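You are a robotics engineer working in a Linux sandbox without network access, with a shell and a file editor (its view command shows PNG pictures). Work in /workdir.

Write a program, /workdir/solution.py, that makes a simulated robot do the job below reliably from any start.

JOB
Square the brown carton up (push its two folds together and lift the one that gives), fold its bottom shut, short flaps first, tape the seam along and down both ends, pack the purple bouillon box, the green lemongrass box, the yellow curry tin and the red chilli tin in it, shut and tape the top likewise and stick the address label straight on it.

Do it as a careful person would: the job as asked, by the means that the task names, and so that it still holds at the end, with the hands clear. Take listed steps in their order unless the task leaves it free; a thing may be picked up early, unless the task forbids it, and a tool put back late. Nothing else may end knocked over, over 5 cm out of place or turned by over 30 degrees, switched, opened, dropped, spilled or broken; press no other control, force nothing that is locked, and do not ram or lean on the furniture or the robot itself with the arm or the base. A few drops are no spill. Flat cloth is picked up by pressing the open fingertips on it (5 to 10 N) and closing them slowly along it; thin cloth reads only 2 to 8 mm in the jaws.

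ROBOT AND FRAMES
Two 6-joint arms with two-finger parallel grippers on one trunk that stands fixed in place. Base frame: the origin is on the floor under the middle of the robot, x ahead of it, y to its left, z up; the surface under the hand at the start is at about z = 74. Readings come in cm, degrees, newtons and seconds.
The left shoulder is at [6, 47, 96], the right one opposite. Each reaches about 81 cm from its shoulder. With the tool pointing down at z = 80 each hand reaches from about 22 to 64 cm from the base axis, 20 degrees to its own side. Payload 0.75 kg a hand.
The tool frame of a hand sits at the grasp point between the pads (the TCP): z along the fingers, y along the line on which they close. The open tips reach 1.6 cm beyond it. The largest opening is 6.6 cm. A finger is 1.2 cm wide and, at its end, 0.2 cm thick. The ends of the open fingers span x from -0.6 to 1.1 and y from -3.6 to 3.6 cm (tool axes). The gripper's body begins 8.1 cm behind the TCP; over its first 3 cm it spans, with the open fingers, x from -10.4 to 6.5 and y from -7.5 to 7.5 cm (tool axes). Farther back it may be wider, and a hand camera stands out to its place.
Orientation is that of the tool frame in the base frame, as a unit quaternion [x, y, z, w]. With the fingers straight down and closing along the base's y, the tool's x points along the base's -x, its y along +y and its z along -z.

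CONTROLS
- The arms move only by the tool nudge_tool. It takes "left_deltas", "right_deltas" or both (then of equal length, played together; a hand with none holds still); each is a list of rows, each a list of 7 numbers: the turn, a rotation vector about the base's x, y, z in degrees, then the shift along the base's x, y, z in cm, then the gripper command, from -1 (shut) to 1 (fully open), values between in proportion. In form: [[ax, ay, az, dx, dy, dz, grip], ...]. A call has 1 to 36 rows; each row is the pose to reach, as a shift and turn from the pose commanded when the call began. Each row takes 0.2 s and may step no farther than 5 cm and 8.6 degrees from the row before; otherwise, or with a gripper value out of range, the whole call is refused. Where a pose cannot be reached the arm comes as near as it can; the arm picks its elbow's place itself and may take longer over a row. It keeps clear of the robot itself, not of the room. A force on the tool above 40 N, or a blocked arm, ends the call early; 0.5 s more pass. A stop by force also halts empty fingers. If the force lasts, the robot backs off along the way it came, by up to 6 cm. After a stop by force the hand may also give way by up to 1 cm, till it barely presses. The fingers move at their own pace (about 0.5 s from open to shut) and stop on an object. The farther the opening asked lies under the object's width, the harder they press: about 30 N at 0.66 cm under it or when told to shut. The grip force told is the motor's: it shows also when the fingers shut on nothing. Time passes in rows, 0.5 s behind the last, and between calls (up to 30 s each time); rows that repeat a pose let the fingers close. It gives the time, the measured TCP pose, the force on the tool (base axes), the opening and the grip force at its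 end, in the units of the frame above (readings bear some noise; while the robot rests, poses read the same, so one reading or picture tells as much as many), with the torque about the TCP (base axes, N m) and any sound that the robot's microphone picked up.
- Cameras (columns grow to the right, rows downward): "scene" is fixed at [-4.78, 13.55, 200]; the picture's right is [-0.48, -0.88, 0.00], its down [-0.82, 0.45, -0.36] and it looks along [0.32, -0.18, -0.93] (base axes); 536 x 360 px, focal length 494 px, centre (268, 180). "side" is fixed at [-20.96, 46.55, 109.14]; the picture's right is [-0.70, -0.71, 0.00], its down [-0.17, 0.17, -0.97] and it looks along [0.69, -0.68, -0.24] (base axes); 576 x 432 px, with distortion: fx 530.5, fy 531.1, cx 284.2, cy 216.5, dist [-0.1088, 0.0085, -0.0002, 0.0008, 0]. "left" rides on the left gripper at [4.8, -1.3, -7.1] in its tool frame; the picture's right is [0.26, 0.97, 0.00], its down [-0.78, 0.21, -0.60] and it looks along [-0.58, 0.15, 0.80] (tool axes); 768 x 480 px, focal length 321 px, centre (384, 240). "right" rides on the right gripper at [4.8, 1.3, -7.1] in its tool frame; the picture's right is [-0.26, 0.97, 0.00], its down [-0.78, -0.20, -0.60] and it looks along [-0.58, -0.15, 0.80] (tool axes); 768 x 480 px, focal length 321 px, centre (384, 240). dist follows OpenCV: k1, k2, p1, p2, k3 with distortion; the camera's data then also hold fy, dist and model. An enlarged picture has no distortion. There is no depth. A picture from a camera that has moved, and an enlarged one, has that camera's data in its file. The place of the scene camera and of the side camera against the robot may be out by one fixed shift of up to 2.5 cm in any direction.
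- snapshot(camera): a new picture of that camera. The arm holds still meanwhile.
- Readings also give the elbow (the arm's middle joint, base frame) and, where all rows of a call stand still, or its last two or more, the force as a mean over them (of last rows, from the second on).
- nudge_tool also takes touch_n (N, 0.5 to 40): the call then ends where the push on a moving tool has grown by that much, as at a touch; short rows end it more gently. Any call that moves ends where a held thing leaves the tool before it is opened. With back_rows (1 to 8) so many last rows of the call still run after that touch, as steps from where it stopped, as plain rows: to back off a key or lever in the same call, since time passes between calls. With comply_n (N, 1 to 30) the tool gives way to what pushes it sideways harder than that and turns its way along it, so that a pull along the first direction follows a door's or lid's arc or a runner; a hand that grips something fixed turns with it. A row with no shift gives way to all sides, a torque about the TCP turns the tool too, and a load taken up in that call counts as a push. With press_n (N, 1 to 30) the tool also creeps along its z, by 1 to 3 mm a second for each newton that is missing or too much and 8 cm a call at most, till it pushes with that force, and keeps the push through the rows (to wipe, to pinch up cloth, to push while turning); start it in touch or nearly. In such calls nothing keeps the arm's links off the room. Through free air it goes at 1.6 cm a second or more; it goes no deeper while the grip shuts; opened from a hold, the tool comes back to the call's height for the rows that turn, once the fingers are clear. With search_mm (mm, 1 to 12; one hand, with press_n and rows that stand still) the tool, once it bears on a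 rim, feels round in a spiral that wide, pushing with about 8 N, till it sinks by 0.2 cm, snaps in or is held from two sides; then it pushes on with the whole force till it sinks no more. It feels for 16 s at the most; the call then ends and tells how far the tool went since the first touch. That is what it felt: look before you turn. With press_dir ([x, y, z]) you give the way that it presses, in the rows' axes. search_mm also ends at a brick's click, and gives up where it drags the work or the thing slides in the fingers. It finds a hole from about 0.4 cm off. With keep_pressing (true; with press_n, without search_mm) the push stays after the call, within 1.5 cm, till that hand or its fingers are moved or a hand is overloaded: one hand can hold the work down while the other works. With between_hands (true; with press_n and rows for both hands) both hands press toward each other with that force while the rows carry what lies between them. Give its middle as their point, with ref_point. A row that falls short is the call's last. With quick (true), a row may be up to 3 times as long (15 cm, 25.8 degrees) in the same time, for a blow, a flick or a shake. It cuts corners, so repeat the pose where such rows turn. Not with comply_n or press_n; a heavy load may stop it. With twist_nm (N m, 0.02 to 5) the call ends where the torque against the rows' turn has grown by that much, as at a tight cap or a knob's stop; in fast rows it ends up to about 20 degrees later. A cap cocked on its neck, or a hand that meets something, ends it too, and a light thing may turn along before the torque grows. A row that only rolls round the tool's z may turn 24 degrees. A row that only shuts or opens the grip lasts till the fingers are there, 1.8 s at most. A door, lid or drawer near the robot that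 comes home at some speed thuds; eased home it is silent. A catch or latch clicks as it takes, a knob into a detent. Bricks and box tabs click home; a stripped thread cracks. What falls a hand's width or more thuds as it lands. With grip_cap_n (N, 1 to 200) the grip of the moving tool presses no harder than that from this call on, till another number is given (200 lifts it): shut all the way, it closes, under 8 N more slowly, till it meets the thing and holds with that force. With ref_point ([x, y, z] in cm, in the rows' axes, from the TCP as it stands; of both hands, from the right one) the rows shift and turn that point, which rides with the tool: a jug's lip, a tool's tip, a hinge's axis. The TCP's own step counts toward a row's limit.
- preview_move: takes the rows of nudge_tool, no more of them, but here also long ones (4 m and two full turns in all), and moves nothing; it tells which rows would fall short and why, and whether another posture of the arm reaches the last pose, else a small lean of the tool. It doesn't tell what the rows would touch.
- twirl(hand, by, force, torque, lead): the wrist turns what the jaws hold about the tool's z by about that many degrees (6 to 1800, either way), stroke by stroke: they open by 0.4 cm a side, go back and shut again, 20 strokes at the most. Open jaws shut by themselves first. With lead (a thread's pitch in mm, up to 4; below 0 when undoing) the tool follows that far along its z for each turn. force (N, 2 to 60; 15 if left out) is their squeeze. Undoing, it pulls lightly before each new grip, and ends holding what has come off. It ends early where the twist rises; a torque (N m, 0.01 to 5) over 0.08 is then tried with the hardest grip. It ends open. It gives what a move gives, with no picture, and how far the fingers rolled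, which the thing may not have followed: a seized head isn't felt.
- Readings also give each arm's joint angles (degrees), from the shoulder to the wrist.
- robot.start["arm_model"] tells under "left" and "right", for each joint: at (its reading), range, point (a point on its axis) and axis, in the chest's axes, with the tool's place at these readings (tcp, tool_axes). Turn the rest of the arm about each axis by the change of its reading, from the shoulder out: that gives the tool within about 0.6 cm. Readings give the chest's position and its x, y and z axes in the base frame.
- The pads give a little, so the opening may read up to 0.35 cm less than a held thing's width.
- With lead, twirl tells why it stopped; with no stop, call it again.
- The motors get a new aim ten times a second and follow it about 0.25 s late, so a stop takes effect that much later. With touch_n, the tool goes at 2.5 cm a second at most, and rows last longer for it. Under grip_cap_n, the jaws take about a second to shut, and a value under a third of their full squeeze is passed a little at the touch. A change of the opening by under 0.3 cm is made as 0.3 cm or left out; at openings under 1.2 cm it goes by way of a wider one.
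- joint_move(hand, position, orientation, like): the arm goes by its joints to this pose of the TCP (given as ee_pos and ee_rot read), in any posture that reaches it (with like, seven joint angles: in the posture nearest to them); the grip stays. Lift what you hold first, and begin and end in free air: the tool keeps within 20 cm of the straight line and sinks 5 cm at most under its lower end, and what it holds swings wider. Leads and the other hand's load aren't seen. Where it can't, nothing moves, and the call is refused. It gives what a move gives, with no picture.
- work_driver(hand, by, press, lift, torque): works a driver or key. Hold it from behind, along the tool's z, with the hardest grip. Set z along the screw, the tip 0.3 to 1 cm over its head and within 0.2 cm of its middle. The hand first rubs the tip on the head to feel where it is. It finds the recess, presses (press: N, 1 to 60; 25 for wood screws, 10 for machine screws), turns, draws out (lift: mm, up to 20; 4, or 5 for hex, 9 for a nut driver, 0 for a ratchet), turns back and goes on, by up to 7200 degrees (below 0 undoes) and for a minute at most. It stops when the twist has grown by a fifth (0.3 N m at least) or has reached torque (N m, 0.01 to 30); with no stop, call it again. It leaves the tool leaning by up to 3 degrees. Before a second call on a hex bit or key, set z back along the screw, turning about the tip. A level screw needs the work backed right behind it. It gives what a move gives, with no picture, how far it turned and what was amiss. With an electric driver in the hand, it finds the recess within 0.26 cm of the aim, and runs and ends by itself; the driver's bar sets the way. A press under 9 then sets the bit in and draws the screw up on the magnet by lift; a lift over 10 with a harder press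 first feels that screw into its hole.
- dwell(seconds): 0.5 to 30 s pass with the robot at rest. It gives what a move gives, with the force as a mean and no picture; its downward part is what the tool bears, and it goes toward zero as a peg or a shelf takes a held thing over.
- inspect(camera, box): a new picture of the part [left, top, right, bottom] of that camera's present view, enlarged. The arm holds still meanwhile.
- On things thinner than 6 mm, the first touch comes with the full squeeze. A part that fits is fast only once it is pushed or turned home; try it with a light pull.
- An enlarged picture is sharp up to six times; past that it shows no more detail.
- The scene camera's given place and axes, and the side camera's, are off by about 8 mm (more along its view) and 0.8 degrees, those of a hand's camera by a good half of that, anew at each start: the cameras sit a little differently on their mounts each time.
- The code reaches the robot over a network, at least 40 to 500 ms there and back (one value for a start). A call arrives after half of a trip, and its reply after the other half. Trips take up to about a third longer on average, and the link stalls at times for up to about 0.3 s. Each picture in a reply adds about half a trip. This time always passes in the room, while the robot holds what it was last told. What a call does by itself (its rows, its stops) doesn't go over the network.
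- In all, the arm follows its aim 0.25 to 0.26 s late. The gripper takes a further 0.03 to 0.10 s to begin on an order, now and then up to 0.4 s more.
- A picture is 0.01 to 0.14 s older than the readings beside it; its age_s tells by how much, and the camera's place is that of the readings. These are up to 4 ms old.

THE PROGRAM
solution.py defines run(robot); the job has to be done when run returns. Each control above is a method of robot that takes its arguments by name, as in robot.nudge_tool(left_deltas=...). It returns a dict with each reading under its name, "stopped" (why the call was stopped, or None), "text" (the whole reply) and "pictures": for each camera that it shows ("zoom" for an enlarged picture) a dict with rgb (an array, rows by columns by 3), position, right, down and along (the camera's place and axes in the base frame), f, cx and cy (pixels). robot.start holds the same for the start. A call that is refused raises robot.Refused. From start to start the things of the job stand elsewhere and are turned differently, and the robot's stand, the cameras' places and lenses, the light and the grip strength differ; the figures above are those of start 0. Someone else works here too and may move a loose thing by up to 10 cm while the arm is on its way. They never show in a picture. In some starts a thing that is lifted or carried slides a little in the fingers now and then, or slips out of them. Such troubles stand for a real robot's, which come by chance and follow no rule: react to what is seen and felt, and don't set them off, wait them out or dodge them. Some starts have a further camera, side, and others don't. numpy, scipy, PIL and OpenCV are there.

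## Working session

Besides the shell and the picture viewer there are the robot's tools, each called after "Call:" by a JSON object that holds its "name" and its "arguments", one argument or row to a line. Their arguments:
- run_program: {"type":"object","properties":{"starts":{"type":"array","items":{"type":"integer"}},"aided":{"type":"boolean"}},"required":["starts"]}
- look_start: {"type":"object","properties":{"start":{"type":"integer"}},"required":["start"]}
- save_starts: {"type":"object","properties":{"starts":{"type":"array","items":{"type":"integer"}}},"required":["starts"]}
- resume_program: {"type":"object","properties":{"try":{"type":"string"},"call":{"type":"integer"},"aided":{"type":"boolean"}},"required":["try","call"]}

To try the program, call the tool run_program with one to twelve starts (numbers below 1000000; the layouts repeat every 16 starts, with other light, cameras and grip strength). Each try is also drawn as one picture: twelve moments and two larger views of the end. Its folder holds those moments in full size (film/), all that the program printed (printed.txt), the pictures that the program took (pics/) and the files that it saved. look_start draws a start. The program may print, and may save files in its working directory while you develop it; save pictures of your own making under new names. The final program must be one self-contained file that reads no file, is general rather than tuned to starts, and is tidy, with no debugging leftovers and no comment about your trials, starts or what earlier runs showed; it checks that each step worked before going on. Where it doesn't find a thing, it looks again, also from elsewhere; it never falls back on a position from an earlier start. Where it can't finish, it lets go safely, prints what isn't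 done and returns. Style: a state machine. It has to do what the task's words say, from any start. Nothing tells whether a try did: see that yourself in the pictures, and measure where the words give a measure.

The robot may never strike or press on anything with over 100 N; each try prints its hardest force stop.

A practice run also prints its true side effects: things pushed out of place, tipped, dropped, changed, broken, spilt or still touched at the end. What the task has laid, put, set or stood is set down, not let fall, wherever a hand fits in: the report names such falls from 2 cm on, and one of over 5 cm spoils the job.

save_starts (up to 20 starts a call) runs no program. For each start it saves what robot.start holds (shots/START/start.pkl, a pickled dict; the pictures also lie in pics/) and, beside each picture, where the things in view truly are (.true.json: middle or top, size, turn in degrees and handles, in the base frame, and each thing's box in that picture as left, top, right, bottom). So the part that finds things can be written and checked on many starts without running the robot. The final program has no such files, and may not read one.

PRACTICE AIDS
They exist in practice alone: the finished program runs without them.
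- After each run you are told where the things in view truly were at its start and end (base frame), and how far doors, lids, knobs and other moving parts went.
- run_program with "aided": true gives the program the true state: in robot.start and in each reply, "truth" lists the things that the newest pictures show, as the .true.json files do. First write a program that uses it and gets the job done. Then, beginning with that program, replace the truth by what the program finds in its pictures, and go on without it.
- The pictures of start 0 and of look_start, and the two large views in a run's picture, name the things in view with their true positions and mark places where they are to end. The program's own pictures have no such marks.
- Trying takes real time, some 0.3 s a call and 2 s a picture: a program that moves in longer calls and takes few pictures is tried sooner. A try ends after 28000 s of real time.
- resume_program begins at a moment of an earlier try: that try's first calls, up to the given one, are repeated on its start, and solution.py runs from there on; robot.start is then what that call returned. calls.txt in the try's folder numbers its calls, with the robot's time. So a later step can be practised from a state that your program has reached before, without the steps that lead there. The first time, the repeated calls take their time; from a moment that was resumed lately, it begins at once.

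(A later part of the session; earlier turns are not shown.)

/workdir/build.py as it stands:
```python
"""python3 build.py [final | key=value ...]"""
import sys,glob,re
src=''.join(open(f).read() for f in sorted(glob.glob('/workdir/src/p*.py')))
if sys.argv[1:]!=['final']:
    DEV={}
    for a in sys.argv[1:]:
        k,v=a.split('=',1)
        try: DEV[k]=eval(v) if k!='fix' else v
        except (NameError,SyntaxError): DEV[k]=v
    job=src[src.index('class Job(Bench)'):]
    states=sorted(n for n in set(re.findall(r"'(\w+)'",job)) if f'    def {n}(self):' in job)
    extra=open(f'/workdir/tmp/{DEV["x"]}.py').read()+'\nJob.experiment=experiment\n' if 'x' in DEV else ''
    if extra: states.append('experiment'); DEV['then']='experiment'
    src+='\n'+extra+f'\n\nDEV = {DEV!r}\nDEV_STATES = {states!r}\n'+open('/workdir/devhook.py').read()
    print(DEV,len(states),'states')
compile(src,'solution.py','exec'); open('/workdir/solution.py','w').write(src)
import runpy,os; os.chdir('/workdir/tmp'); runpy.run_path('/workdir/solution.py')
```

```bash
cd /workdir; grep '^!!\|^==\|fit .* yellow\|^out\|take:\|slide_box' runs/172_start194/log.txt | cut -c1-135 | sed -n '22,62p'
```

```text
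487 777s take:1272<experiment:2398 nudge R2 tip[44.3 9 79.5] lag[0.1 -0.1 0.3] a0 F[2 4 2] w6.60 M[-12 -12 1]
    fit 488_009 yellow share 0.79 n 38 x[44.4 9. -0. ] sd 0.09 | tin [44.1, 9.1, 75.9] -39.0 t0
489 778s take:1275<experiment:2398 nudge R2 tip[44.3 8.9 79.1] lag[0.1 0.1 0.2] a1 F[-5 -8 2] w6.60 M[-2 -1 3]
490 780s take:1276<experiment:2398 nudge R2 tip[44.4 9 79.2] lag[0.1 0.1 0.3] a0 F[-7 -13 2] w6.60 M[16 10 2]
491 781s take:1276<experiment:2398 nudge R2 tip[44.4 9 79.3] lag[0.1 0.1 0.2] a0 F[-5 -6 -0] w6.60 M[14 2 5]
492 783s take:1280<experiment:2398 nudge R4 tip[44.4 8.9 76.7] lag[0.2 0.2 0.1] a1 F[-0 0 3] w6.60 M[-18 -2 -5]
493 784s take:1280<experiment:2398 nudge R3 tip[44.4 9.2 75.4] lag[0.1 -0.1 0 ] a0 F[1 3 1] w6.60 M[-18 -11 -2]
494 786s take:1283<experiment:2398 nudge R4 tip[44.5 9.1 75.4] lag[0 -0.1 0 ] a0 F[-1 -1 3] w5.06 M[3 16 4]
495 788s take:1292<experiment:2398 nudge R4 tip[44.4 8.9 81.1] lag[0.1 0.2 0.4] a1 F[3 5 -6] w5.06 M[16 -0 5]
out [-2.  -0.2 -0. ] -0.8660254037844387 -0.8660254037844387
514 817s slide_box:1683<experiment:2407 nudge R7 tip[35.6 -23.4 89.1] lag[-0.2 0.2 -0.1] a0 F[-6 -7 7] w0.24 M[1 16 6]
515 819s slide_box:1685<experiment:2407 nudge R2 tip[35.7 -23.4 89.2] lag[-0.2 0.2 -0.2] a0 F[0 1 1] w3.04 M[3 -10 2]
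516 821s slide_box:1686<experiment:2407 nudge R4 tip[33.2 -25.3 95.3] lag[0.1 -0 -0.4] a1 F[0 1 -5] w3.04 M[14 -3 -5]
== pack at call 516 t 821 cpu 3
    fit 523_014 yellow share 0.91 n 40 x[48.4 5.7 0. ] sd 0.08 | tin [48.2, 5.9, 75.9] -51.0 t0 | pot [26.2, 48.5, 75.8] -90.0 t0
!! pack: no way to get at the yellow curry tin
== pack at call 529 t 831 cpu 4
    fit 533_017 yellow share 0.88 n 38 x[48.4 5.7 0. ] sd 0.09 | tin [48.2, 5.9, 75.9] -51.0 t0 | pot [26.2, 48.5, 75.8] -90.0 t0
541 843s slide_box:1683<pack:2265 nudge R7 tip[31.3 -30 89.3] lag[-0.2 -0 -0.3] a1 F[7 2 -4] w0.24
542 846s slide_box:1685<pack:2265 nudge R2 tip[31.2 -30 89.3] lag[-0.1 -0 -0.4] a1 F[-2 0 -1] w3.04
543 847s slide_box:1686<pack:2265 nudge R4 tip[28.8 -32.2 95.3] lag[0 0.1 -0.4] a1 F[0 1 -5] w3.04
== pack at call 543 t 847 cpu 5
    fit 550_022 yellow share 0.95 n 53 x[48.5 5.8 0. ] sd 0.08 | tin [48.2, 5.9, 75.9] -51.0 t0 | pot [26.2, 48.5, 75.8] -90.0 t0
552 854s take:1270<pack:2268 nudge R1 tip[32.4 -69.3 104.3] lag[0 0 -0.2] a0 F[3 -3 0] w6.60
553 856s take:1271<pack:2268 joint R0 tip[50.4 -60.6 107 ] q[-16 -7 103 -5 43 19]
554 858s take:1271<pack:2268 joint R0 tip[47.8 5.5 80.1] q[53 57 50 -9 46 18]
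555 859s take:1272<pack:2268 nudge R2 tip[48.4 5.9 79.8] lag[0 -0.1 0 ] a0 F[-3 -4 2] w6.60
    fit 556_024 yellow share 0.80 n 33 x[48.4 5.8 0. ] sd 0.09 | tin [48.2, 5.9, 75.9] -51.0 t0
557 861s take:1275<pack:2268 nudge R2 tip[48.3 5.6 79 ] lag[0.1 0.1 0.3] a0 F[2 2 3] w6.60
558 862s take:1276<pack:2268 nudge R2 tip[48.3 5.7 79 ] lag[0.1 0.1 0.5] a1 F[-7 -10 2] w6.60
559 864s take:1276<pack:2268 nudge R2 tip[48.5 5.9 79.4] lag[0.1 0 0.3] a0 F[-8 -11 1] w6.60
560 865s take:1280<pack:2268 nudge R4 tip[48.3 5.8 76.5] lag[0.3 0.1 0.4] a1 F[-3 -4 2] w6.60
561 866s take:1280<pack:2268 nudge R3 tip[48.3 5.7 75.2] lag[0.2 0.1 0.5] a1 F[-8 -11 4] w6.60
562 869s take:1283<pack:2268 nudge R4 tip[48.3 5.8 75.2] lag[0.3 0.1 0.5] a1 F[-8 -10 2] w5.06
563 870s take:1291<pack:2268 nudge R4 tip[46.2 5.6 75.8] lag[0.3 0 0.5] a1 F[9 14 -6] w5.06
564 872s take:1292<pack:2268 nudge R4 tip[46.3 5.6 81.9] lag[0.2 0.1 0.4] a1 F[2 2 -5] w5.06
    fit 578_026 yellow share 0.98 n 64 x[38.7 -19. 0. ] sd 0.06 | tin [38.7, -18.9, 79.8] -136.0 t0
== pack at call 577 t 893 cpu 6
584 900s take:1270<pack:2265 nudge L1 tip[33.3 69.6 105.6] lag[0.1 0.2 -0.5] a0 F[2 1 0] w6.29
585 903s take:1271<pack:2265 joint L0 tip[46.4 19.7 80.5] q[31 47 65 7 82 -151]
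586 904s take:1272<pack:2265 nudge L2 tip[46.8 19.4 79.7] lag[-0 -0 -0.1] a0 F[-7 4 2] w6.29
```

View /workdir/runs/172_start194/film.png

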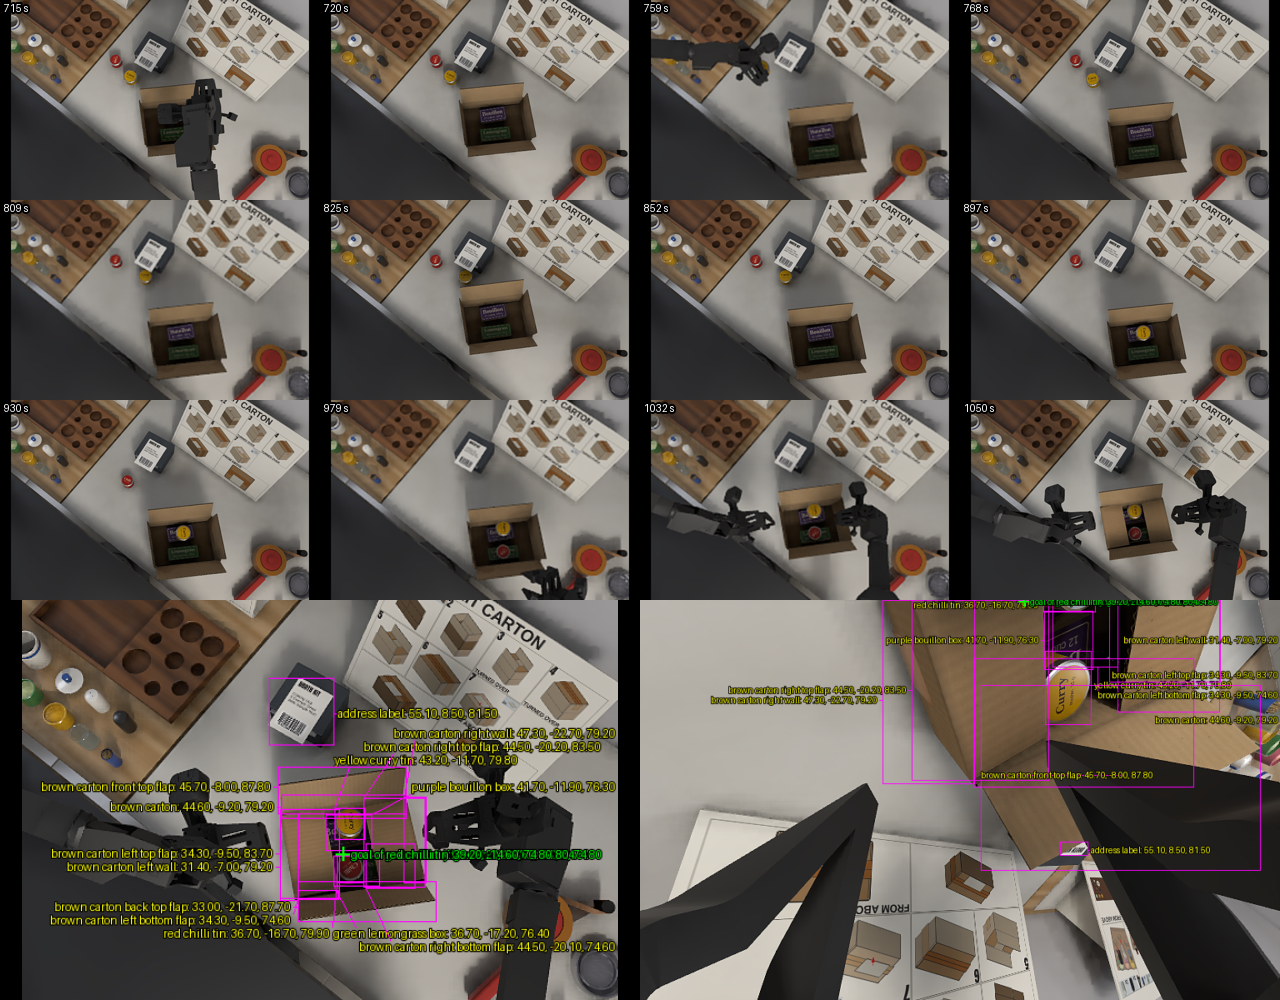

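```bash
cd /workdir; python3 build.py final; cp solution.py tmp/solution_173.py; rm -rf tmp/src_173; cp -r src tmp/src_173; diff tmp/solution_169.py solution.py; grep -n 'LOG\|open(\|pickle\|truth\|imwrite' solution.py
```

```text
1108a1109,1112
>     @property
>     def cramped(self):
>         return self.leeway < LEEWAY
> 
1195a1200
>         out = self.way_out(good, place)
1197c1202
<             for side in good.sides(20):
---
>             for side in good.sides(10 if self.cramped else 20):
1200c1205,1206
<                 if sum(a is arm and (gap(T, F) < (1.5, 30)).all() for a, F in self.failed) < 2 and self.can_hold(good, arm, T, blocks):
---
>                 failures = sum(a is arm and (gap(T, F) < (1.5, 30)).all() for a, F in self.failed)
>                 if failures < 2 and all(self.can_hold(good, arm, S, blocks) for S in [T] + [shifted(T, out)] * (norm(out) > 0)):
1202a1209,1213
>     def way_out(self, good, place):
>         """The level shift that draws a good from under the label's sticky end, so that it can be lifted."""
>         end, inward = at(self.label.pose, grid((-5.7, -3.4), (-3.8, 3.8), (1, 1), (3, 9, 1))), self.label.pose[:3, 0]
>         return -inward * next((cm for cm in range(8) if distance(good.blocks(place), end + inward * cm).min() > 0.4), 0)
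> 
1211c1222
<         if self.leeway < LEEWAY:
---
>         if self.cramped:
1249c1260
<             if all(suits(place + spare * d) for d in (Y, X, -Y, -X, 0)):
---
>             if not self.way_out(good, place).any() and all(suits(place + spare * d) for d in (Y, X, -Y, -X, 0)):
1275,1276c1286,1287
<         K = inv(good.pose) @ arm.pose
<         arm.held, origin = at(inv(K), good.hull), good.place
---
>         K, out = inv(good.pose) @ arm.pose, self.way_out(good, good.place)
>         arm.held, origin = at(inv(K), good.hull), good.place + out
1278a1290,1291
>         if out.any():
>             arm.move([shifted(arm.goal, Z * 0.7 + d) for d in (0, out)], cm=1, loaded=True, carrying=True)
1344c1357
<         others, now = self.hands.blocks(['carton']), self.box.state[:3]
---
>         others, now, enough = self.hands.blocks(['carton']), self.box.state[:3], 16 if self.cramped else 10
1349c1362
<         return max([now] + free, key=lambda place: min(distance(good.blocks(), foot(place)).min(), 10) - norm(place - now) / 20)
---
>         return max([now] + free, key=lambda place: min(distance(good.blocks(), foot(place)).min(), enough) - norm(place - now) / 20)
1867c1880,1881
<         """Measure how the gun hangs; in a lighter grip, swivel it to the angle at which the arm reaches both ends of the carton."""
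---
>         """Measure how the gun hangs; in a lighter grip, swivel it to the angle at which the arm reaches both ends of the carton.
>         Until it has swung down, the left hand's finger may hide it."""
1872c1886,1887
<             if not self.see_gun(range(-30, 57, 2)):
---
>             seen = self.see_gun(range(-30, 57, 2))
>             if swivels and not seen:
1875c1890
<             if abs(miss) < 5 or swivels == 2:
---
>             if (seen and abs(miss) < 5) or swivels == 2:
1878c1893
<             arm.move(show @ wrist @ pose(turn(Y, 15 * np.sign(miss) - 2)) @ inv(wrist), deg=3, hold=3, loaded=True, carrying=True)
---
>             arm.move(show @ wrist @ pose(turn(Y, -17 if miss <= -5 else 13)) @ inv(wrist), deg=3, hold=3, loaded=True, carrying=True)
```

Call:
{"name": "run_program", "arguments": {
  "starts": [214,215,216,217,218,219,220,221,222,223,224,225]
}}

```text
start 214: the program ran to its end; ended at 1182 s after 775 calls; force stops 0; side effects: none; picture: runs/173_start214/film.png
truly, at the start (base frame, cm): brown carton middle [37.5, -5.0, 74.2], turned -102.0 degrees; purple bouillon box middle [31.8, 18.1, 75.6], turned 37.0 degrees; brown carton inside top [33.2, -4.1, 81.8], turned -102.0 degrees; green lemongrass box middle [44.8, 26.2, 75.7], turned -152.0 degrees; yellow curry tin middle [45.3, 13.7, 75.9], turned 52.0 degrees; red chilli tin middle [55.3, 8.2, 75.8], turned 130.0 degrees; address label middle [60.6, 20.3, 81.5], turned -89.0 degrees; brown carton back wall middle [34.4, -19.7, 75.1], turned to 178.0 degrees (shut 90.0, open 0.0); brown carton back bottom flap middle [25.7, -17.9, 75.1], turned to 0.0 degrees (shut 90.0, open 0.0); brown carton left wall middle [38.2, -1.6, 74.8], turned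 to 2.0 degrees (shut 90.0, open 0.0); brown carton front bottom flap middle [28.8, -3.2, 74.2], turned to 0.0 degrees (shut 90.0, open 0.0); brown carton left bottom flap middle [29.9, 0.1, 74.8], turned to 0.0 degrees (shut 90.0, open 0.0); brown carton back top flap middle [43.1, -21.5, 75.1], turned to 0.0 degrees (shut 90.0, open 0.0); brown carton front top flap middle [46.2, -6.9, 74.2], turned to 0.0 degrees (shut 90.0, open 0.0); brown carton left top flap middle [46.6, -3.4, 74.8], turned to 0.0 degrees (shut 90.0, open 0.0); blue toothpick holder middle [26.2, 38.5, 76.9], turned -90.0 degrees
truly, at the end (base frame, cm): brown carton middle [47.5, -8.2, 79.2], turned -46.0 degrees; purple bouillon box middle [44.3, -10.6, 76.3], turned 142.0 degrees; brown carton inside top [42.0, -13.5, 74.8], turned -46.0 degrees; green lemongrass box middle [39.5, -16.0, 76.4], turned -46.0 degrees; yellow curry tin middle [46.1, -10.7, 79.8], turned -50.0 degrees; red chilli tin middle [39.5, -16.0, 79.9], turned -109.0 degrees; address label middle [44.4, -11.6, 84.5], turned -135.0 degrees; wooden leg middle [36.1, -69.4, 78.0], turned -90.0 degrees; wooden leg middle [36.1, -63.8, 78.0], turned -90.0 degrees; wooden leg middle [36.1, -75.0, 78.0], turned -90.0 degrees; wooden leg middle [36.1, -58.2, 78.0], turned -90.0 degrees; green dip pot middle [26.2, 62.2, 75.8], turned -90.0 degrees; thumb nut middle [29.1, -67.5, 74.6], turned -90.0 degrees; thumb nut middle [29.1, -61.9, 74.6], turned -90.0 degrees; snuffer lid middle [27.1, -75.4, 75.1], turned -90.0 degrees; broth cup lid middle [33.4, 58.0, 75.4], turned -90.0 degrees
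truly, parts that move: brown carton back wall turns from 90 (shut) to 0 (open) degrees: 178 at the start, 45 to 178 on the way, 92.5 at the end; brown carton back bottom flap turns from 90 (shut) to 0 (open) degrees: 0 at the start, -24.5 to 90.4 on the way, 90 at the end; brown carton left wall turns from 90 (shut) to 0 (open) degrees: 2 at the start, 2 to 135 on the way, 87.5 at the end; brown carton front bottom flap turns from 90 (shut) to 0 (open) degrees: 0 at the start, -0.4 to 90.4 on the way, 90 at the end; brown carton left bottom flap turns from 90 (shut) to 0 (open) degrees: 0 at the start, 0 to 152.9 on the way, 89.7 at the end; brown carton back top flap turns from 90 (shut) to 0 (open) degrees: 0 at the start, -53.9 to 90.5 on the way, 90.4 at the end; brown carton front top flap turns from 90 (shut) to 0 (open) degrees: 0 at the start, -52.5 to 90.6 on the way, 90.5 at the end; brown carton left top flap turns from 90 (shut) to 0 (open) degrees: 0 at the start, -0.1 to 159.7 on the way, 97.4 at the end
The carton is packed, taped and labelled.

start 215: the program ran to its end; ended at 1419 s after 895 calls; force stops 1, the hardest at 44 N; side effects: none; picture: runs/173_start215/film.png
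truly, at the start (base frame, cm): purple bouillon box middle [26.9, -7.8, 75.6], turned 107.0 degrees; brown carton inside top [45.0, -16.5, 81.8], turned -107.0 degrees; green lemongrass box middle [26.4, 12.0, 75.7], turned -57.0 degrees; yellow curry tin middle [42.3, 2.2, 75.9], turned -106.0 degrees; red chilli tin middle [44.3, 13.0, 75.8], turned 22.0 degrees; address label middle [55.7, 8.0, 81.5], turned -66.0 degrees; brown carton front bottom flap middle [40.8, -15.1, 74.2], turned to 0.0 degrees (shut 90.0, open 0.0); brown carton left bottom flap middle [42.2, -11.9, 74.8], turned to 0.0 degrees (shut 90.0, open 0.0); brown carton back bottom flap middle [36.3, -29.5, 75.1], turned to 0.0 degrees (shut 90.0, open 0.0); blue toothpick holder middle [26.2, 28.5, 76.9], turned -90.0 degrees; brown carton right bottom flap middle [35.6, -32.9, 74.4], turned to -0.0 degrees (shut 90.0, open 0.0); brown carton left wall middle [50.3, -14.4, 74.8], turned to 2.0 degrees (shut 90.0, open 0.0); brown carton back wall middle [44.8, -32.1, 75.1], turned to 178.0 degrees (shut 90.0, open 0.0); black pepper shaker middle [33.4, 31.5, 76.8], turned -90.0 degrees; brown carton right wall middle [43.7, -35.5, 74.4], turned to 2.0 degrees (shut 90.0, open 0.0); small sherry glass middle [26.2, 35.5, 76.8], turned -90.0 degrees
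truly, at the end (base frame, cm): brown carton middle [51.0, -11.1, 79.2], turned -46.0 degrees; purple bouillon box middle [48.7, -13.6, 76.3], turned -54.0 degrees; brown carton inside top [45.5, -16.5, 74.8], turned -46.0 degrees; green lemongrass box middle [43.3, -19.2, 76.4], turned 133.0 degrees; yellow curry tin middle [48.6, -13.0, 79.8], turned 50.0 degrees; red chilli tin middle [43.1, -18.7, 79.9], turned -81.0 degrees; address label middle [47.9, -14.9, 84.6], turned -136.0 degrees; wooden leg middle [36.1, -68.2, 78.0], turned -90.0 degrees; wooden leg middle [36.1, -73.8, 78.0], turned -90.0 degrees; wooden leg middle [36.1, -79.4, 78.0], turned -90.0 degrees; thumb nut middle [29.1, -71.9, 74.6], turned -90.0 degrees; thumb nut middle [29.1, -66.3, 74.6], turned -90.0 degrees; wooden leg middle [36.1, -85.0, 78.0], turned -90.0 degrees; green dip pot middle [26.2, 52.2, 75.8], turned -90.0 degrees; snuffer lid middle [27.1, -85.4, 75.1], turned -90.0 degrees; steel drip dish middle [49.6, -68.5, 75.0], turned -90.0 degrees
truly, parts that move: brown carton front bottom flap turns from 90 (shut) to 0 (open) degrees: 0 at the start, -1.3 to 90.4 on the way, 90.1 at the end; brown carton left bottom flap turns from 90 (shut) to 0 (open) degrees: 0 at the start, 0 to 154.8 on the way, 89.7 at the end; brown carton back bottom flap turns from 90 (shut) to 0 (open) degrees: 0 at the start, -27.1 to 90.5 on the way, 90 at the end; brown carton right bottom flap turns from 90 (shut) to 0 (open) degrees: -0 at the start, -0.1 to 156 on the way, 89.7 at the end; brown carton left wall turns from 90 (shut) to 0 (open) degrees: 2 at the start, 2 to 135 on the way, 87.5 at the end; brown carton back wall turns from 90 (shut) to 0 (open) degrees: 178 at the start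, 45 to 178 on the way, 92.5 at the end; brown carton right wall turns from 90 (shut) to 0 (open) degrees: 2 at the start, 2 to 90.2 on the way, 87.5 at the end; brown carton left top flap turns from 90 (shut) to 0 (open) degrees: 0 at the start, 0 to 155.4 on the way, 94.2 at the end
find_gun: stopped in row 32 (right hand): the force on the tool passed its limit at 44 N (the readings are from after the stop); the commanded pose is now the measured one
The carton is packed, taped and labelled.

start 216: the program ran to its end; ended at 1159 s after 722 calls; force stops 0; side effects: none; picture: runs/173_start216/film.png
truly, at the start (base frame, cm): brown carton middle [43.1, -2.4, 74.2], turned -76.0 degrees; purple bouillon box middle [36.5, 14.4, 75.6], turned 177.0 degrees; brown carton inside top [38.8, -3.4, 81.8], turned -76.0 degrees; green lemongrass box middle [39.8, 23.9, 75.7], turned 159.0 degrees; yellow curry tin middle [52.4, 16.5, 75.9], turned -108.0 degrees; red chilli tin middle [52.5, 27.1, 75.8], turned 156.0 degrees; address label middle [62.8, 21.5, 81.5], turned -105.0 degrees; brown carton left bottom flap middle [34.1, -1.0, 74.8], turned to 0.0 degrees (shut 90.0, open 0.0); brown carton front bottom flap middle [34.5, -4.5, 74.2], turned to 0.0 degrees (shut 90.0, open 0.0); blue toothpick holder middle [36.2, 43.5, 76.9], turned -90.0 degrees; brown carton left wall middle [42.3, 1.0, 74.8], turned to 2.0 degrees (shut 90.0, open 0.0); black pepper shaker middle [43.4, 46.5, 76.8], turned -90.0 degrees; brown carton back bottom flap middle [38.0, -19.0, 75.1], turned to 0.0 degrees (shut 90.0, open 0.0); brown carton back wall middle [46.6, -17.0, 75.1], turned to 178.0 degrees (shut 90.0, open 0.0); brown carton right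 bottom flap middle [39.2, -22.4, 74.4], turned to -0.0 degrees (shut 90.0, open 0.0); brown carton left top flap middle [50.6, 3.0, 74.8], turned to 0.0 degrees (shut 90.0, open 0.0)
truly, at the end (base frame, cm): brown carton middle [46.1, -8.6, 79.2], turned -44.0 degrees; purple bouillon box middle [43.4, -11.3, 76.3], turned 141.0 degrees; brown carton inside top [40.7, -14.1, 74.8], turned -44.0 degrees; green lemongrass box middle [38.5, -16.7, 76.4], turned 136.0 degrees; yellow curry tin middle [44.0, -11.1, 79.8], turned 154.0 degrees; red chilli tin middle [38.1, -16.7, 79.9], turned -125.0 degrees; address label middle [43.6, -12.3, 84.5], turned -134.0 degrees; green dip pot middle [36.2, 67.2, 75.8], turned -90.0 degrees; wooden leg middle [46.1, -70.0, 78.0], turned -90.0 degrees; yellow dip pot middle [36.2, 58.5, 75.8], turned -90.0 degrees; wooden leg middle [46.1, -64.4, 78.0], turned -90.0 degrees; snuffer lid middle [37.1, -70.4, 75.1], turned -90.0 degrees; thumb nut middle [39.1, -62.5, 74.6], turned -90.0 degrees; wooden leg middle [46.1, -58.8, 78.0], turned -90.0 degrees; broth cup lid middle [43.4, 63.0, 75.4], turned -90.0 degrees; white salt shaker middle [43.4, 54.0, 76.8], turned -90.0 degrees
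truly, parts that move: brown carton left bottom flap turns from 90 (shut) to 0 (open) degrees: 0 at the start, 0 to 155 on the way, 89.7 at the end; brown carton front bottom flap turns from 90 (shut) to 0 (open) degrees: 0 at the start, -1.5 to 90.4 on the way, 90 at the end; brown carton left wall turns from 90 (shut) to 0 (open) degrees: 2 at the start, 2 to 135 on the way, 87.5 at the end; brown carton back bottom flap turns from 90 (shut) to 0 (open) degrees: 0 at the start, -26.5 to 90.4 on the way, 90 at the end; brown carton back wall turns from 90 (shut) to 0 (open) degrees: 178 at the start, 45 to 178 on the way, 92.5 at the end; brown carton right bottom flap turns from 90 (shut) to 0 (open) degrees: -0 at the start, -0.1 to 156.4 on the way, 89.7 at the end; brown carton left top flap turns from 90 (shut) to 0 (open) degrees: 0 at the start, 0 to 153.8 on the way, 90.2 at the end; brown carton front top flap turns from 90 (shut) to 0 (open) degrees: 0 at the start, -52.8 to 90.4 on the way, 90.4 at the end
The carton is packed, taped and labelled.

start 217: the program ran to its end; ended at 1318 s after 769 calls; force stops 0; side effects: none; picture: runs/173_start217/film.png
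truly, at the start (base frame, cm): purple bouillon box middle [27.0, -9.3, 75.6], turned -124.0 degrees; brown carton inside top [43.9, -11.6, 81.8], turned -102.0 degrees; green lemongrass box middle [29.4, 8.9, 75.7], turned 153.0 degrees; yellow curry tin middle [44.8, 7.2, 75.9], turned -115.0 degrees; red chilli tin middle [36.9, 17.5, 75.8], turned 82.0 degrees; address label middle [56.7, 9.0, 81.5], turned -103.0 degrees; brown carton back bottom flap middle [36.5, -25.3, 75.1], turned to 0.0 degrees (shut 90.0, open 0.0); brown carton right bottom flap middle [36.1, -28.8, 74.4], turned to -0.0 degrees (shut 90.0, open 0.0); brown carton back wall middle [45.2, -27.2, 75.1], turned to 178.0 degrees (shut 90.0, open 0.0); brown carton front bottom flap middle [39.6, -10.6, 74.2], turned to 0.0 degrees (shut 90.0, open 0.0); brown carton left bottom flap middle [40.7, -7.3, 74.8], turned to 0.0 degrees (shut 90.0, open 0.0); brown carton right wall middle [44.4, -30.6, 74.4], turned to 2.0 degrees (shut 90.0, open 0.0); blue toothpick holder middle [26.2, 28.5, 76.9], turned -90.0 degrees; brown carton left wall middle [49.0, -9.1, 74.8], turned to 2.0 degrees (shut 90.0, open 0.0); black pepper shaker middle [33.4, 31.5, 76.8], turned -90.0 degrees; brown carton back top flap middle [53.9, -29.0, 75.1], turned to 0.0 degrees (shut 90.0, open 0.0)
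truly, at the end (base frame, cm): brown carton middle [47.3, -7.7, 79.2], turned -43.0 degrees; purple bouillon box middle [44.6, -11.2, 76.3], turned -43.0 degrees; brown carton inside top [42.1, -13.3, 74.8], turned -43.0 degrees; green lemongrass box middle [40.6, -16.3, 76.4], turned 137.0 degrees; yellow curry tin middle [45.6, -10.0, 79.8], turned 69.0 degrees; red chilli tin middle [39.7, -16.0, 79.9], turned 160.0 degrees; address label middle [44.6, -11.3, 84.5], turned -133.0 degrees; wooden leg middle [36.1, -68.2, 78.0], turned -90.0 degrees; wooden leg middle [36.1, -73.8, 78.0], turned -90.0 degrees; wooden leg middle [36.1, -79.4, 78.0], turned -90.0 degrees; thumb nut middle [29.1, -66.3, 74.6], turned -90.0 degrees; thumb nut middle [29.1, -71.9, 74.6], turned -90.0 degrees; wooden leg middle [36.1, -85.0, 78.0], turned -90.0 degrees; thumb nut middle [29.1, -77.5, 74.6], turned -90.0 degrees; green dip pot middle [26.2, 52.2, 75.8], turned -90.0 degrees; snuffer lid middle [27.1, -85.4, 75.1], turned -90.0 degrees
truly, parts that move: brown carton back bottom flap turns from 90 (shut) to 0 (open) degrees: 0 at the start, -26.4 to 90.5 on the way, 90 at the end; brown carton right bottom flap turns from 90 (shut) to 0 (open) degrees: -0 at the start, -0.3 to 158 on the way, 89.7 at the end; brown carton back wall turns from 90 (shut) to 0 (open) degrees: 178 at the start, 45 to 178 on the way, 92.5 at the end; brown carton front bottom flap turns from 90 (shut) to 0 (open) degrees: 0 at the start, -1.1 to 90.4 on the way, 90 at the end; brown carton left bottom flap turns from 90 (shut) to 0 (open) degrees: 0 at the start, 0 to 154.4 on the way, 89.7 at the end; brown carton right wall turns from 90 (shut) to 0 (open) degrees: 2 at the start, 2 to 135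 on the way, 87.5 at the end; brown carton left wall turns from 90 (shut) to 0 (open) degrees: 2 at the start, 2 to 135 on the way, 87.5 at the end; brown carton back top flap turns from 90 (shut) to 0 (open) degrees: 0 at the start, -53.7 to 90.5 on the way, 90.4 at the end
pack: the green lemongrass box is not where it was
The carton is packed, taped and labelled.

start 218: the program ran to its end; ended at 1218 s after 721 calls; force stops 0; side effects: none; picture: runs/173_start218/film.png
truly, at the start (base frame, cm): purple bouillon box middle [28.0, 6.3, 75.6], turned -37.0 degrees; brown carton inside top [28.8, -19.2, 81.8], turned -61.0 degrees; green lemongrass box middle [30.4, 16.5, 75.7], turned 3.0 degrees; yellow curry tin middle [50.6, 1.6, 75.9], turned 10.0 degrees; red chilli tin middle [39.7, 4.4, 75.8], turned 39.0 degrees; address label middle [57.0, 13.5, 81.5], turned -88.0 degrees; brown carton back wall middle [39.9, -30.2, 75.1], turned to 178.0 degrees (shut 90.0, open 0.0); brown carton right wall middle [41.6, -33.3, 74.4], turned to 2.0 degrees (shut 90.0, open 0.0); brown carton back bottom flap middle [32.1, -34.4, 75.1], turned to 0.0 degrees (shut 90.0, open 0.0); brown carton right bottom flap middle [34.1, -37.3, 74.4], turned to -0.0 degrees (shut 90.0, open 0.0); brown carton back top flap middle [47.7, -25.9, 75.1], turned to 0.0 degrees (shut 90.0, open 0.0); brown carton right top flap middle [49.0, -29.2, 74.4], turned to -0.0 degrees (shut 90.0, open 0.0); blue toothpick holder middle [26.2, 28.5, 76.9], turned -90.0 degrees; brown carton left top flap middle [38.5, -9.9, 74.8], turned to 0.0 degrees (shut 90.0, open 0.0); brown carton front bottom flap middle [24.9, -21.3, 74.2], turned to 0.0 degrees (shut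 90.0, open 0.0); red tape gun middle [39.1, -51.2, 76.9], turned 9.0 degrees
truly, at the end (base frame, cm): brown carton middle [48.1, -7.5, 79.2], turned -45.0 degrees; purple bouillon box middle [46.3, -10.6, 76.3], turned -54.0 degrees; brown carton inside top [42.6, -12.9, 74.8], turned -45.0 degrees; green lemongrass box middle [40.6, -15.5, 76.4], turned -46.0 degrees; yellow curry tin middle [45.9, -9.3, 79.8], turned 83.0 degrees; red chilli tin middle [40.2, -15.4, 79.9], turned -8.0 degrees; address label middle [45.4, -11.1, 84.5], turned -136.0 degrees; wooden leg middle [36.1, -68.2, 78.0], turned -90.0 degrees; wooden leg middle [36.1, -73.8, 78.0], turned -90.0 degrees; wooden leg middle [36.1, -79.4, 78.0], turned -90.0 degrees; thumb nut middle [29.1, -66.3, 74.6], turned -90.0 degrees; thumb nut middle [29.1, -71.9, 74.6], turned -90.0 degrees; wooden leg middle [36.1, -85.0, 78.0], turned -90.0 degrees; thumb nut middle [29.1, -77.5, 74.6], turned -90.0 degrees; green dip pot middle [26.2, 52.2, 75.8], turned -90.0 degrees; snuffer lid middle [27.1, -85.4, 75.1], turned -90.0 degrees
truly, parts that move: brown carton back wall turns from 90 (shut) to 0 (open) degrees: 178 at the start, 45 to 178 on the way, 92.5 at the end; brown carton right wall turns from 90 (shut) to 0 (open) degrees: 2 at the start, 2 to 90 on the way, 87.5 at the end; brown carton back bottom flap turns from 90 (shut) to 0 (open) degrees: 0 at the start, -30.4 to 90.5 on the way, 90 at the end; brown carton right bottom flap turns from 90 (shut) to 0 (open) degrees: -0 at the start, -0.1 to 157.6 on the way, 89.7 at the end; brown carton back top flap turns from 90 (shut) to 0 (open) degrees: 0 at the start, -53.7 to 90.4 on the way, 90.3 at the end; brown carton right top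 flap turns from 90 (shut) to 0 (open) degrees: -0 at the start, -0 to 155.7 on the way, 94.4 at the end; brown carton left top flap turns from 90 (shut) to 0 (open) degrees: 0 at the start, 0 to 149.4 on the way, 90.2 at the end; brown carton front bottom flap turns from 90 (shut) to 0 (open) degrees: 0 at the start, -0.2 to 90.4 on the way, 90 at the end
The carton is packed, taped and labelled.

start 219: the program ran to its end; ended at 580 s after 360 calls; force stops 0; side effects: none; picture: runs/173_start219/film.png
truly, at the start (base frame, cm): purple bouillon box middle [36.1, 9.2, 75.6], turned -2.0 degrees; brown carton inside top [32.5, -11.6, 81.8], turned -75.0 degrees; green lemongrass box middle [32.8, 19.5, 75.7], turned -74.0 degrees; yellow curry tin middle [52.4, 10.1, 75.9], turned -25.0 degrees; red chilli tin middle [51.6, 21.8, 75.8], turned 17.0 degrees; address label middle [63.4, 15.3, 81.5], turned -101.0 degrees; black pepper shaker middle [38.4, 36.5, 76.8], turned -90.0 degrees; brown carton left wall middle [36.0, -7.1, 74.8], turned to 2.0 degrees (shut 90.0, open 0.0); brown carton left bottom flap middle [27.8, -9.2, 74.8], turned to 0.0 degrees (shut 90.0, open 0.0); brown carton front bottom flap middle [28.3, -12.7, 74.2], turned to 0.0 degrees (shut 90.0, open 0.0); blue toothpick holder middle [31.2, 33.5, 76.9], turned -90.0 degrees; white salt shaker middle [38.4, 44.0, 76.8], turned -90.0 degrees; brown carton left top flap middle [44.2, -4.9, 74.8], turned to 0.0 degrees (shut 90.0, open 0.0); brown carton front top flap middle [45.5, -8.2, 74.2], turned to 0.0 degrees (shut 90.0, open 0.0); brown carton back wall middle [40.7, -25.0, 75.1], turned to 178.0 degrees (shut 90.0, open 0.0); brown carton back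 bottom flap middle [32.1, -27.2, 75.1], turned to 0.0 degrees (shut 90.0, open 0.0)
truly, at the end (base frame, cm): brown carton middle [41.7, -8.4, 86.6], turned 1.0 degrees; purple bouillon box middle [36.1, 9.4, 75.6], turned 1.0 degrees; brown carton inside top [41.6, -0.7, 91.1], turned 1.0 degrees; green lemongrass box middle [32.8, 19.5, 75.7], turned -74.0 degrees; yellow curry tin middle [52.4, 10.1, 75.9], turned -25.0 degrees; red chilli tin middle [51.6, 21.8, 75.8], turned 17.0 degrees; address label middle [63.4, 15.3, 81.5], turned -101.0 degrees; wooden leg middle [41.1, -68.8, 78.0], turned -90.0 degrees; wooden leg middle [41.1, -63.2, 78.0], turned -90.0 degrees; wooden leg middle [41.1, -80.0, 78.0], turned -90.0 degrees; thumb nut middle [34.1, -66.9, 74.6], turned -90.0 degrees; green dip pot middle [31.2, 57.2, 75.8], turned -90.0 degrees; thumb nut middle [34.1, -61.3, 74.6], turned -90.0 degrees; broth cup lid middle [38.4, 53.0, 75.4], turned -90.0 degrees; yellow dip pot middle [31.2, 48.5, 75.8], turned -90.0 degrees; thumb nut middle [40.6, -85.7, 74.6], turned -90.0 degrees
truly, parts that move: brown carton left wall turns from 90 (shut) to 0 (open) degrees: 2 at the start, 2 to 135 on the way, 87.4 at the end; brown carton left bottom flap turns from 90 (shut) to 0 (open) degrees: 0 at the start, 0 to 153.3 on the way, 91.4 at the end; brown carton front bottom flap turns from 90 (shut) to 0 (open) degrees: 0 at the start, -1.5 to 90.4 on the way, 90.3 at the end; brown carton left top flap turns from 90 (shut) to 0 (open) degrees: 0 at the start, 0 to 0 on the way, 0 at the end; brown carton front top flap turns from 90 (shut) to 0 (open) degrees: 0 at the start, 0 to 11.3 on the way, 0.5 at the end; brown carton back wall turns from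 90 (shut) to 0 (open) degrees: 178 at the start, 45 to 178 on the way, 92.6 at the end; brown carton back bottom flap turns from 90 (shut) to 0 (open) degrees: 0 at the start, -27.3 to 90.5 on the way, 90.5 at the end; brown carton back top flap turns from 90 (shut) to 0 (open) degrees: 0 at the start, -1 to 1.6 on the way, 1.6 at the end
return_gun: stopped in row 36 (right hand): the held thing left the tool; the commanded pose is now the measured one
check_tape: out of the right arm's reach
hold_shut: out of the right arm's reach
hold_shut: out of the right arm's reach
hold_shut: out of the right arm's reach
hold_shut: out of the right arm's reach
hold_shut: out of the right arm's reach
hold_shut: out of the right arm's reach
Not done: tape its bottom, pack the goods, fold its top, tape its top, stick the label on.

start 220: the program ran to its end; ended at 1539 s after 914 calls; force stops 0; side effects: none; picture: runs/173_start220/film.png
truly, at the start (base frame, cm): brown carton middle [44.7, -16.9, 74.2], turned -100.0 degrees; purple bouillon box middle [27.9, 3.5, 75.6], turned -11.0 degrees; brown carton inside top [40.3, -16.2, 81.8], turned -100.0 degrees; green lemongrass box middle [28.2, 14.9, 75.7], turned -58.0 degrees; yellow curry tin middle [42.8, 3.0, 75.9], turned -108.0 degrees; red chilli tin middle [41.8, 12.6, 75.8], turned 168.0 degrees; address label middle [52.9, 11.5, 81.5], turned -93.0 degrees; brown carton back wall middle [42.2, -31.7, 75.1], turned to 178.0 degrees (shut 90.0, open 0.0); brown carton back bottom flap middle [33.4, -30.2, 75.1], turned to 0.0 degrees (shut 90.0, open 0.0); brown carton front bottom flap middle [35.9, -15.5, 74.2], turned to 0.0 degrees (shut 90.0, open 0.0); brown carton left wall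 middle [45.2, -13.5, 74.8], turned to 2.0 degrees (shut 90.0, open 0.0); brown carton left bottom flap middle [36.9, -12.1, 74.8], turned to 0.0 degrees (shut 90.0, open 0.0); blue toothpick holder middle [26.2, 28.5, 76.9], turned -90.0 degrees; brown carton right wall middle [41.6, -35.2, 74.4], turned to 2.0 degrees (shut 90.0, open 0.0); brown carton right bottom flap middle [33.2, -33.8, 74.4], turned to -0.0 degrees (shut 90.0, open 0.0); brown carton back top flap middle [50.9, -33.2, 75.1], turned to 0.0 degrees (shut 90.0, open 0.0)
truly, at the end (base frame, cm): brown carton middle [46.3, -6.1, 79.2], turned -42.0 degrees; purple bouillon box middle [44.7, -8.8, 76.3], turned 133.0 degrees; brown carton inside top [41.2, -11.8, 74.8], turned -42.0 degrees; green lemongrass box middle [39.5, -14.6, 76.4], turned 139.0 degrees; yellow curry tin middle [44.7, -8.4, 79.8], turned -176.0 degrees; red chilli tin middle [38.9, -14.5, 79.9], turned -94.0 degrees; address label middle [44.0, -9.7, 84.5], turned -132.0 degrees; wooden leg middle [36.1, -68.2, 78.0], turned -90.0 degrees; wooden leg middle [36.1, -73.8, 78.0], turned -90.0 degrees; wooden leg middle [36.1, -79.4, 78.0], turned -90.0 degrees; thumb nut middle [29.1, -66.3, 74.6], turned -90.0 degrees; thumb nut middle [29.1, -71.9, 74.6], turned -90.0 degrees; wooden leg middle [36.1, -85.0, 78.0], turned -90.0 degrees; thumb nut middle [29.1, -77.5, 74.6], turned -90.0 degrees; green dip pot middle [26.2, 52.2, 75.8], turned -90.0 degrees; snuffer lid middle [27.1, -85.4, 75.1], turned -90.0 degrees
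truly, parts that move: brown carton back wall turns from 90 (shut) to 0 (open) degrees: 178 at the start, 45 to 178 on the way, 92.5 at the end; brown carton back bottom flap turns from 90 (shut) to 0 (open) degrees: 0 at the start, -28.3 to 90.5 on the way, 90 at the end; brown carton front bottom flap turns from 90 (shut) to 0 (open) degrees: 0 at the start, -1.9 to 90.4 on the way, 90 at the end; brown carton left wall turns from 90 (shut) to 0 (open) degrees: 2 at the start, 2 to 135 on the way, 87.5 at the end; brown carton left bottom flap turns from 90 (shut) to 0 (open) degrees: 0 at the start, 0 to 153.2 on the way, 89.7 at the end; brown carton right wall turns from 90 (shut) to 0 (open) degrees: 2 at the start, 2 to 88.3 on the way, 87.5 at the end; brown carton right bottom flap turns from 90 (shut) to 0 (open) degrees: -0 at the start, -0.4 to 157.7 on the way, 89.7 at the end; brown carton back top flap turns from 90 (shut) to 0 (open) degrees: 0 at the start, -53.6 to 90.4 on the way, 90.3 at the end
stand_up: the back flap is not between the fingers
fetch_gun: stopped in row 10 (right hand): the held thing left the tool; the commanded pose is now the measured one
The carton is packed, taped and labelled.

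start 221: the program ran to its end; ended at 1630 s after 892 calls; force stops 0; side effects: none; picture: runs/173_start221/film.png
truly, at the start (base frame, cm): brown carton middle [42.7, -23.6, 74.2], turned -82.0 degrees; purple bouillon box middle [33.8, -0.9, 75.6], turned 157.0 degrees; brown carton inside top [38.3, -24.2, 81.8], turned -82.0 degrees; green lemongrass box middle [32.9, 10.7, 75.7], turned -48.0 degrees; yellow curry tin middle [44.5, -6.1, 75.9], turned -116.0 degrees; red chilli tin middle [52.9, 10.4, 75.8], turned -53.0 degrees; address label middle [61.4, 6.8, 81.5], turned -93.0 degrees; brown carton left bottom flap middle [33.8, -21.4, 74.8], turned to 0.0 degrees (shut 90.0, open 0.0); brown carton front bottom flap middle [33.9, -24.9, 74.2], turned to 0.0 degrees (shut 90.0, open 0.0); brown carton left wall middle [42.2, -20.1, 74.8], turned to 2.0 degrees (shut 90.0, open 0.0); brown carton back bottom flap middle [36.1, -39.7, 75.1], turned to 0.0 degrees (shut 90.0, open 0.0); brown carton back wall middle [44.9, -38.4, 75.1], turned to 178.0 degrees (shut 90.0, open 0.0); brown carton left top flap middle [50.6, -18.9, 74.8], turned to 0.0 degrees (shut 90.0, open 0.0); brown carton front top flap middle [51.5, -22.3, 74.2], turned to 0.0 degrees (shut 90.0, open 0.0); brown carton right bottom flap middle [37.0, -43.1, 74.4], turned to -0.0 degrees (shut 90.0, open 0.0); blue toothpick holder middle [31.2, 23.5, 76.9], turned -90.0 degrees
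truly, at the end (base frame, cm): brown carton middle [47.2, -9.3, 79.2], turned -45.0 degrees; purple bouillon box middle [44.4, -11.8, 76.3], turned 142.0 degrees; brown carton inside top [41.9, -14.7, 74.8], turned -45.0 degrees; green lemongrass box middle [39.2, -17.4, 76.4], turned -45.0 degrees; yellow curry tin middle [44.8, -11.7, 79.8], turned 76.0 degrees; red chilli tin middle [39.5, -17.5, 79.9], turned 25.0 degrees; address label middle [44.7, -13.7, 84.5], turned -135.0 degrees; wooden leg middle [41.1, -73.2, 78.0], turned -90.0 degrees; wooden leg middle [41.1, -78.8, 78.0], turned -90.0 degrees; thumb nut middle [34.1, -71.3, 74.6], turned -90.0 degrees; thumb nut middle [34.1, -76.9, 74.6], turned -90.0 degrees; wooden leg middle [41.1, -84.4, 78.0], turned -90.0 degrees; thumb nut middle [34.1, -82.5, 74.6], turned -90.0 degrees; wooden leg middle [41.1, -90.0, 78.0], turned -90.0 degrees; snuffer lid middle [32.1, -90.4, 75.1], turned -90.0 degrees; steel drip dish middle [54.6, -73.5, 75.0], turned -90.0 degrees
truly, parts that move: brown carton left bottom flap turns from 90 (shut) to 0 (open) degrees: 0 at the start, 0 to 152.6 on the way, 89.7 at the end; brown carton front bottom flap turns from 90 (shut) to 0 (open) degrees: 0 at the start, -0.9 to 90.3 on the way, 90 at the end; brown carton left wall turns from 90 (shut) to 0 (open) degrees: 2 at the start, 2 to 135 on the way, 87.5 at the end; brown carton back bottom flap turns from 90 (shut) to 0 (open) degrees: 0 at the start, -27.7 to 90.4 on the way, 90 at the end; brown carton back wall turns from 90 (shut) to 0 (open) degrees: 178 at the start, 45 to 178 on the way, 92.5 at the end; brown carton left top flap turns from 90 (shut) to 0 (open) degrees: 0 at the start, 0 to 153.8 on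 the way, 94.4 at the end; brown carton front top flap turns from 90 (shut) to 0 (open) degrees: 0 at the start, -53.3 to 90.5 on the way, 90.4 at the end; brown carton right bottom flap turns from 90 (shut) to 0 (open) degrees: -0 at the start, -0.3 to 155.3 on the way, 89.7 at the end
pack: the green lemongrass box is not where it was
The carton is packed, taped and labelled.

start 222: the program ran to its end; ended at 1559 s after 872 calls; force stops 0; side effects: none; picture: runs/173_start222/film.png
truly, at the start (base frame, cm): brown carton middle [45.7, -15.0, 74.2], turned -107.0 degrees; purple bouillon box middle [33.1, 17.8, 75.6], turned -164.0 degrees; brown carton inside top [41.4, -13.7, 81.8], turned -107.0 degrees; green lemongrass box middle [38.8, 5.1, 75.7], turned -9.0 degrees; yellow curry tin middle [50.1, 3.6, 75.9], turned 94.0 degrees; red chilli tin middle [54.8, 19.6, 75.8], turned -161.0 degrees; address label middle [59.1, 6.7, 81.5], turned -92.0 degrees; blue toothpick holder middle [31.2, 33.5, 76.9], turned -90.0 degrees; black pepper shaker middle [38.4, 36.5, 76.8], turned -90.0 degrees; brown carton front bottom flap middle [37.2, -12.4, 74.2], turned to 0.0 degrees (shut 90.0, open 0.0); brown carton left bottom flap middle [38.6, -9.2, 74.8], turned to 0.0 degrees (shut 90.0, open 0.0); brown carton back bottom flap middle [32.9, -26.8, 75.1], turned to 0.0 degrees (shut 90.0, open 0.0); label feeder middle [61.7, 6.6, 77.7], turned -92.0 degrees; brown carton right bottom flap middle [32.3, -30.3, 74.4], turned to -0.0 degrees (shut 90.0, open 0.0); brown carton left wall middle [46.7, -11.6, 74.8], turned to 2.0 degrees (shut 90.0, open 0.0); brown carton back wall middle [41.4, -29.3, 75.1], turned to 178.0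 degrees (shut 90.0, open 0.0)
truly, at the end (base frame, cm): brown carton middle [45.9, -8.3, 79.2], turned -44.0 degrees; purple bouillon box middle [43.8, -11.6, 76.3], turned 125.0 degrees; brown carton inside top [40.6, -13.8, 74.8], turned -44.0 degrees; green lemongrass box middle [38.6, -16.7, 76.4], turned 136.0 degrees; yellow curry tin middle [43.6, -10.1, 79.8], turned -156.0 degrees; red chilli tin middle [37.9, -16.3, 79.9], turned -83.0 degrees; address label middle [43.4, -11.9, 84.5], turned -134.0 degrees; wooden leg middle [41.1, -68.8, 78.0], turned -90.0 degrees; wooden leg middle [41.1, -74.4, 78.0], turned -90.0 degrees; wooden leg middle [41.1, -63.2, 78.0], turned -90.0 degrees; wooden leg middle [41.1, -80.0, 78.0], turned -90.0 degrees; thumb nut middle [34.1, -66.9, 74.6], turned -90.0 degrees; thumb nut middle [34.1, -72.5, 74.6], turned -90.0 degrees; green dip pot middle [31.2, 57.2, 75.8], turned -90.0 degrees; thumb nut middle [34.1, -61.3, 74.6], turned -90.0 degrees; snuffer lid middle [32.1, -80.4, 75.1], turned -90.0 degrees
truly, parts that move: brown carton front bottom flap turns from 90 (shut) to 0 (open) degrees: 0 at the start, -1.5 to 90.3 on the way, 90 at the end; brown carton left bottom flap turns from 90 (shut) to 0 (open) degrees: 0 at the start, 0 to 151.9 on the way, 89.7 at the end; brown carton back bottom flap turns from 90 (shut) to 0 (open) degrees: 0 at the start, -27.1 to 90.4 on the way, 90 at the end; brown carton right bottom flap turns from 90 (shut) to 0 (open) degrees: -0 at the start, -0 to 155.5 on the way, 89.7 at the end; brown carton left wall turns from 90 (shut) to 0 (open) degrees: 2 at the start, 2 to 135 on the way, 87.5 at the end; brown carton back wall turns from 90 (shut) to 0 (open) degrees: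 178 at the start, 45 to 178 on the way, 92.5 at the end; brown carton left top flap turns from 90 (shut) to 0 (open) degrees: 0 at the start, 0 to 154.7 on the way, 94.3 at the end; brown carton front top flap turns from 90 (shut) to 0 (open) degrees: 0 at the start, -53.5 to 90.5 on the way, 90.4 at the end
pack: stopped in row 4 (right hand): the held thing left the tool; the commanded pose is now the measured one
while letting go: lost the yellow curry tin
while letting go: lost the yellow curry tin
The carton is packed, taped and labelled.

start 223: the program ran to its end; ended at 1211 s after 739 calls; force stops 0; side effects: none; picture: runs/173_start223/film.png
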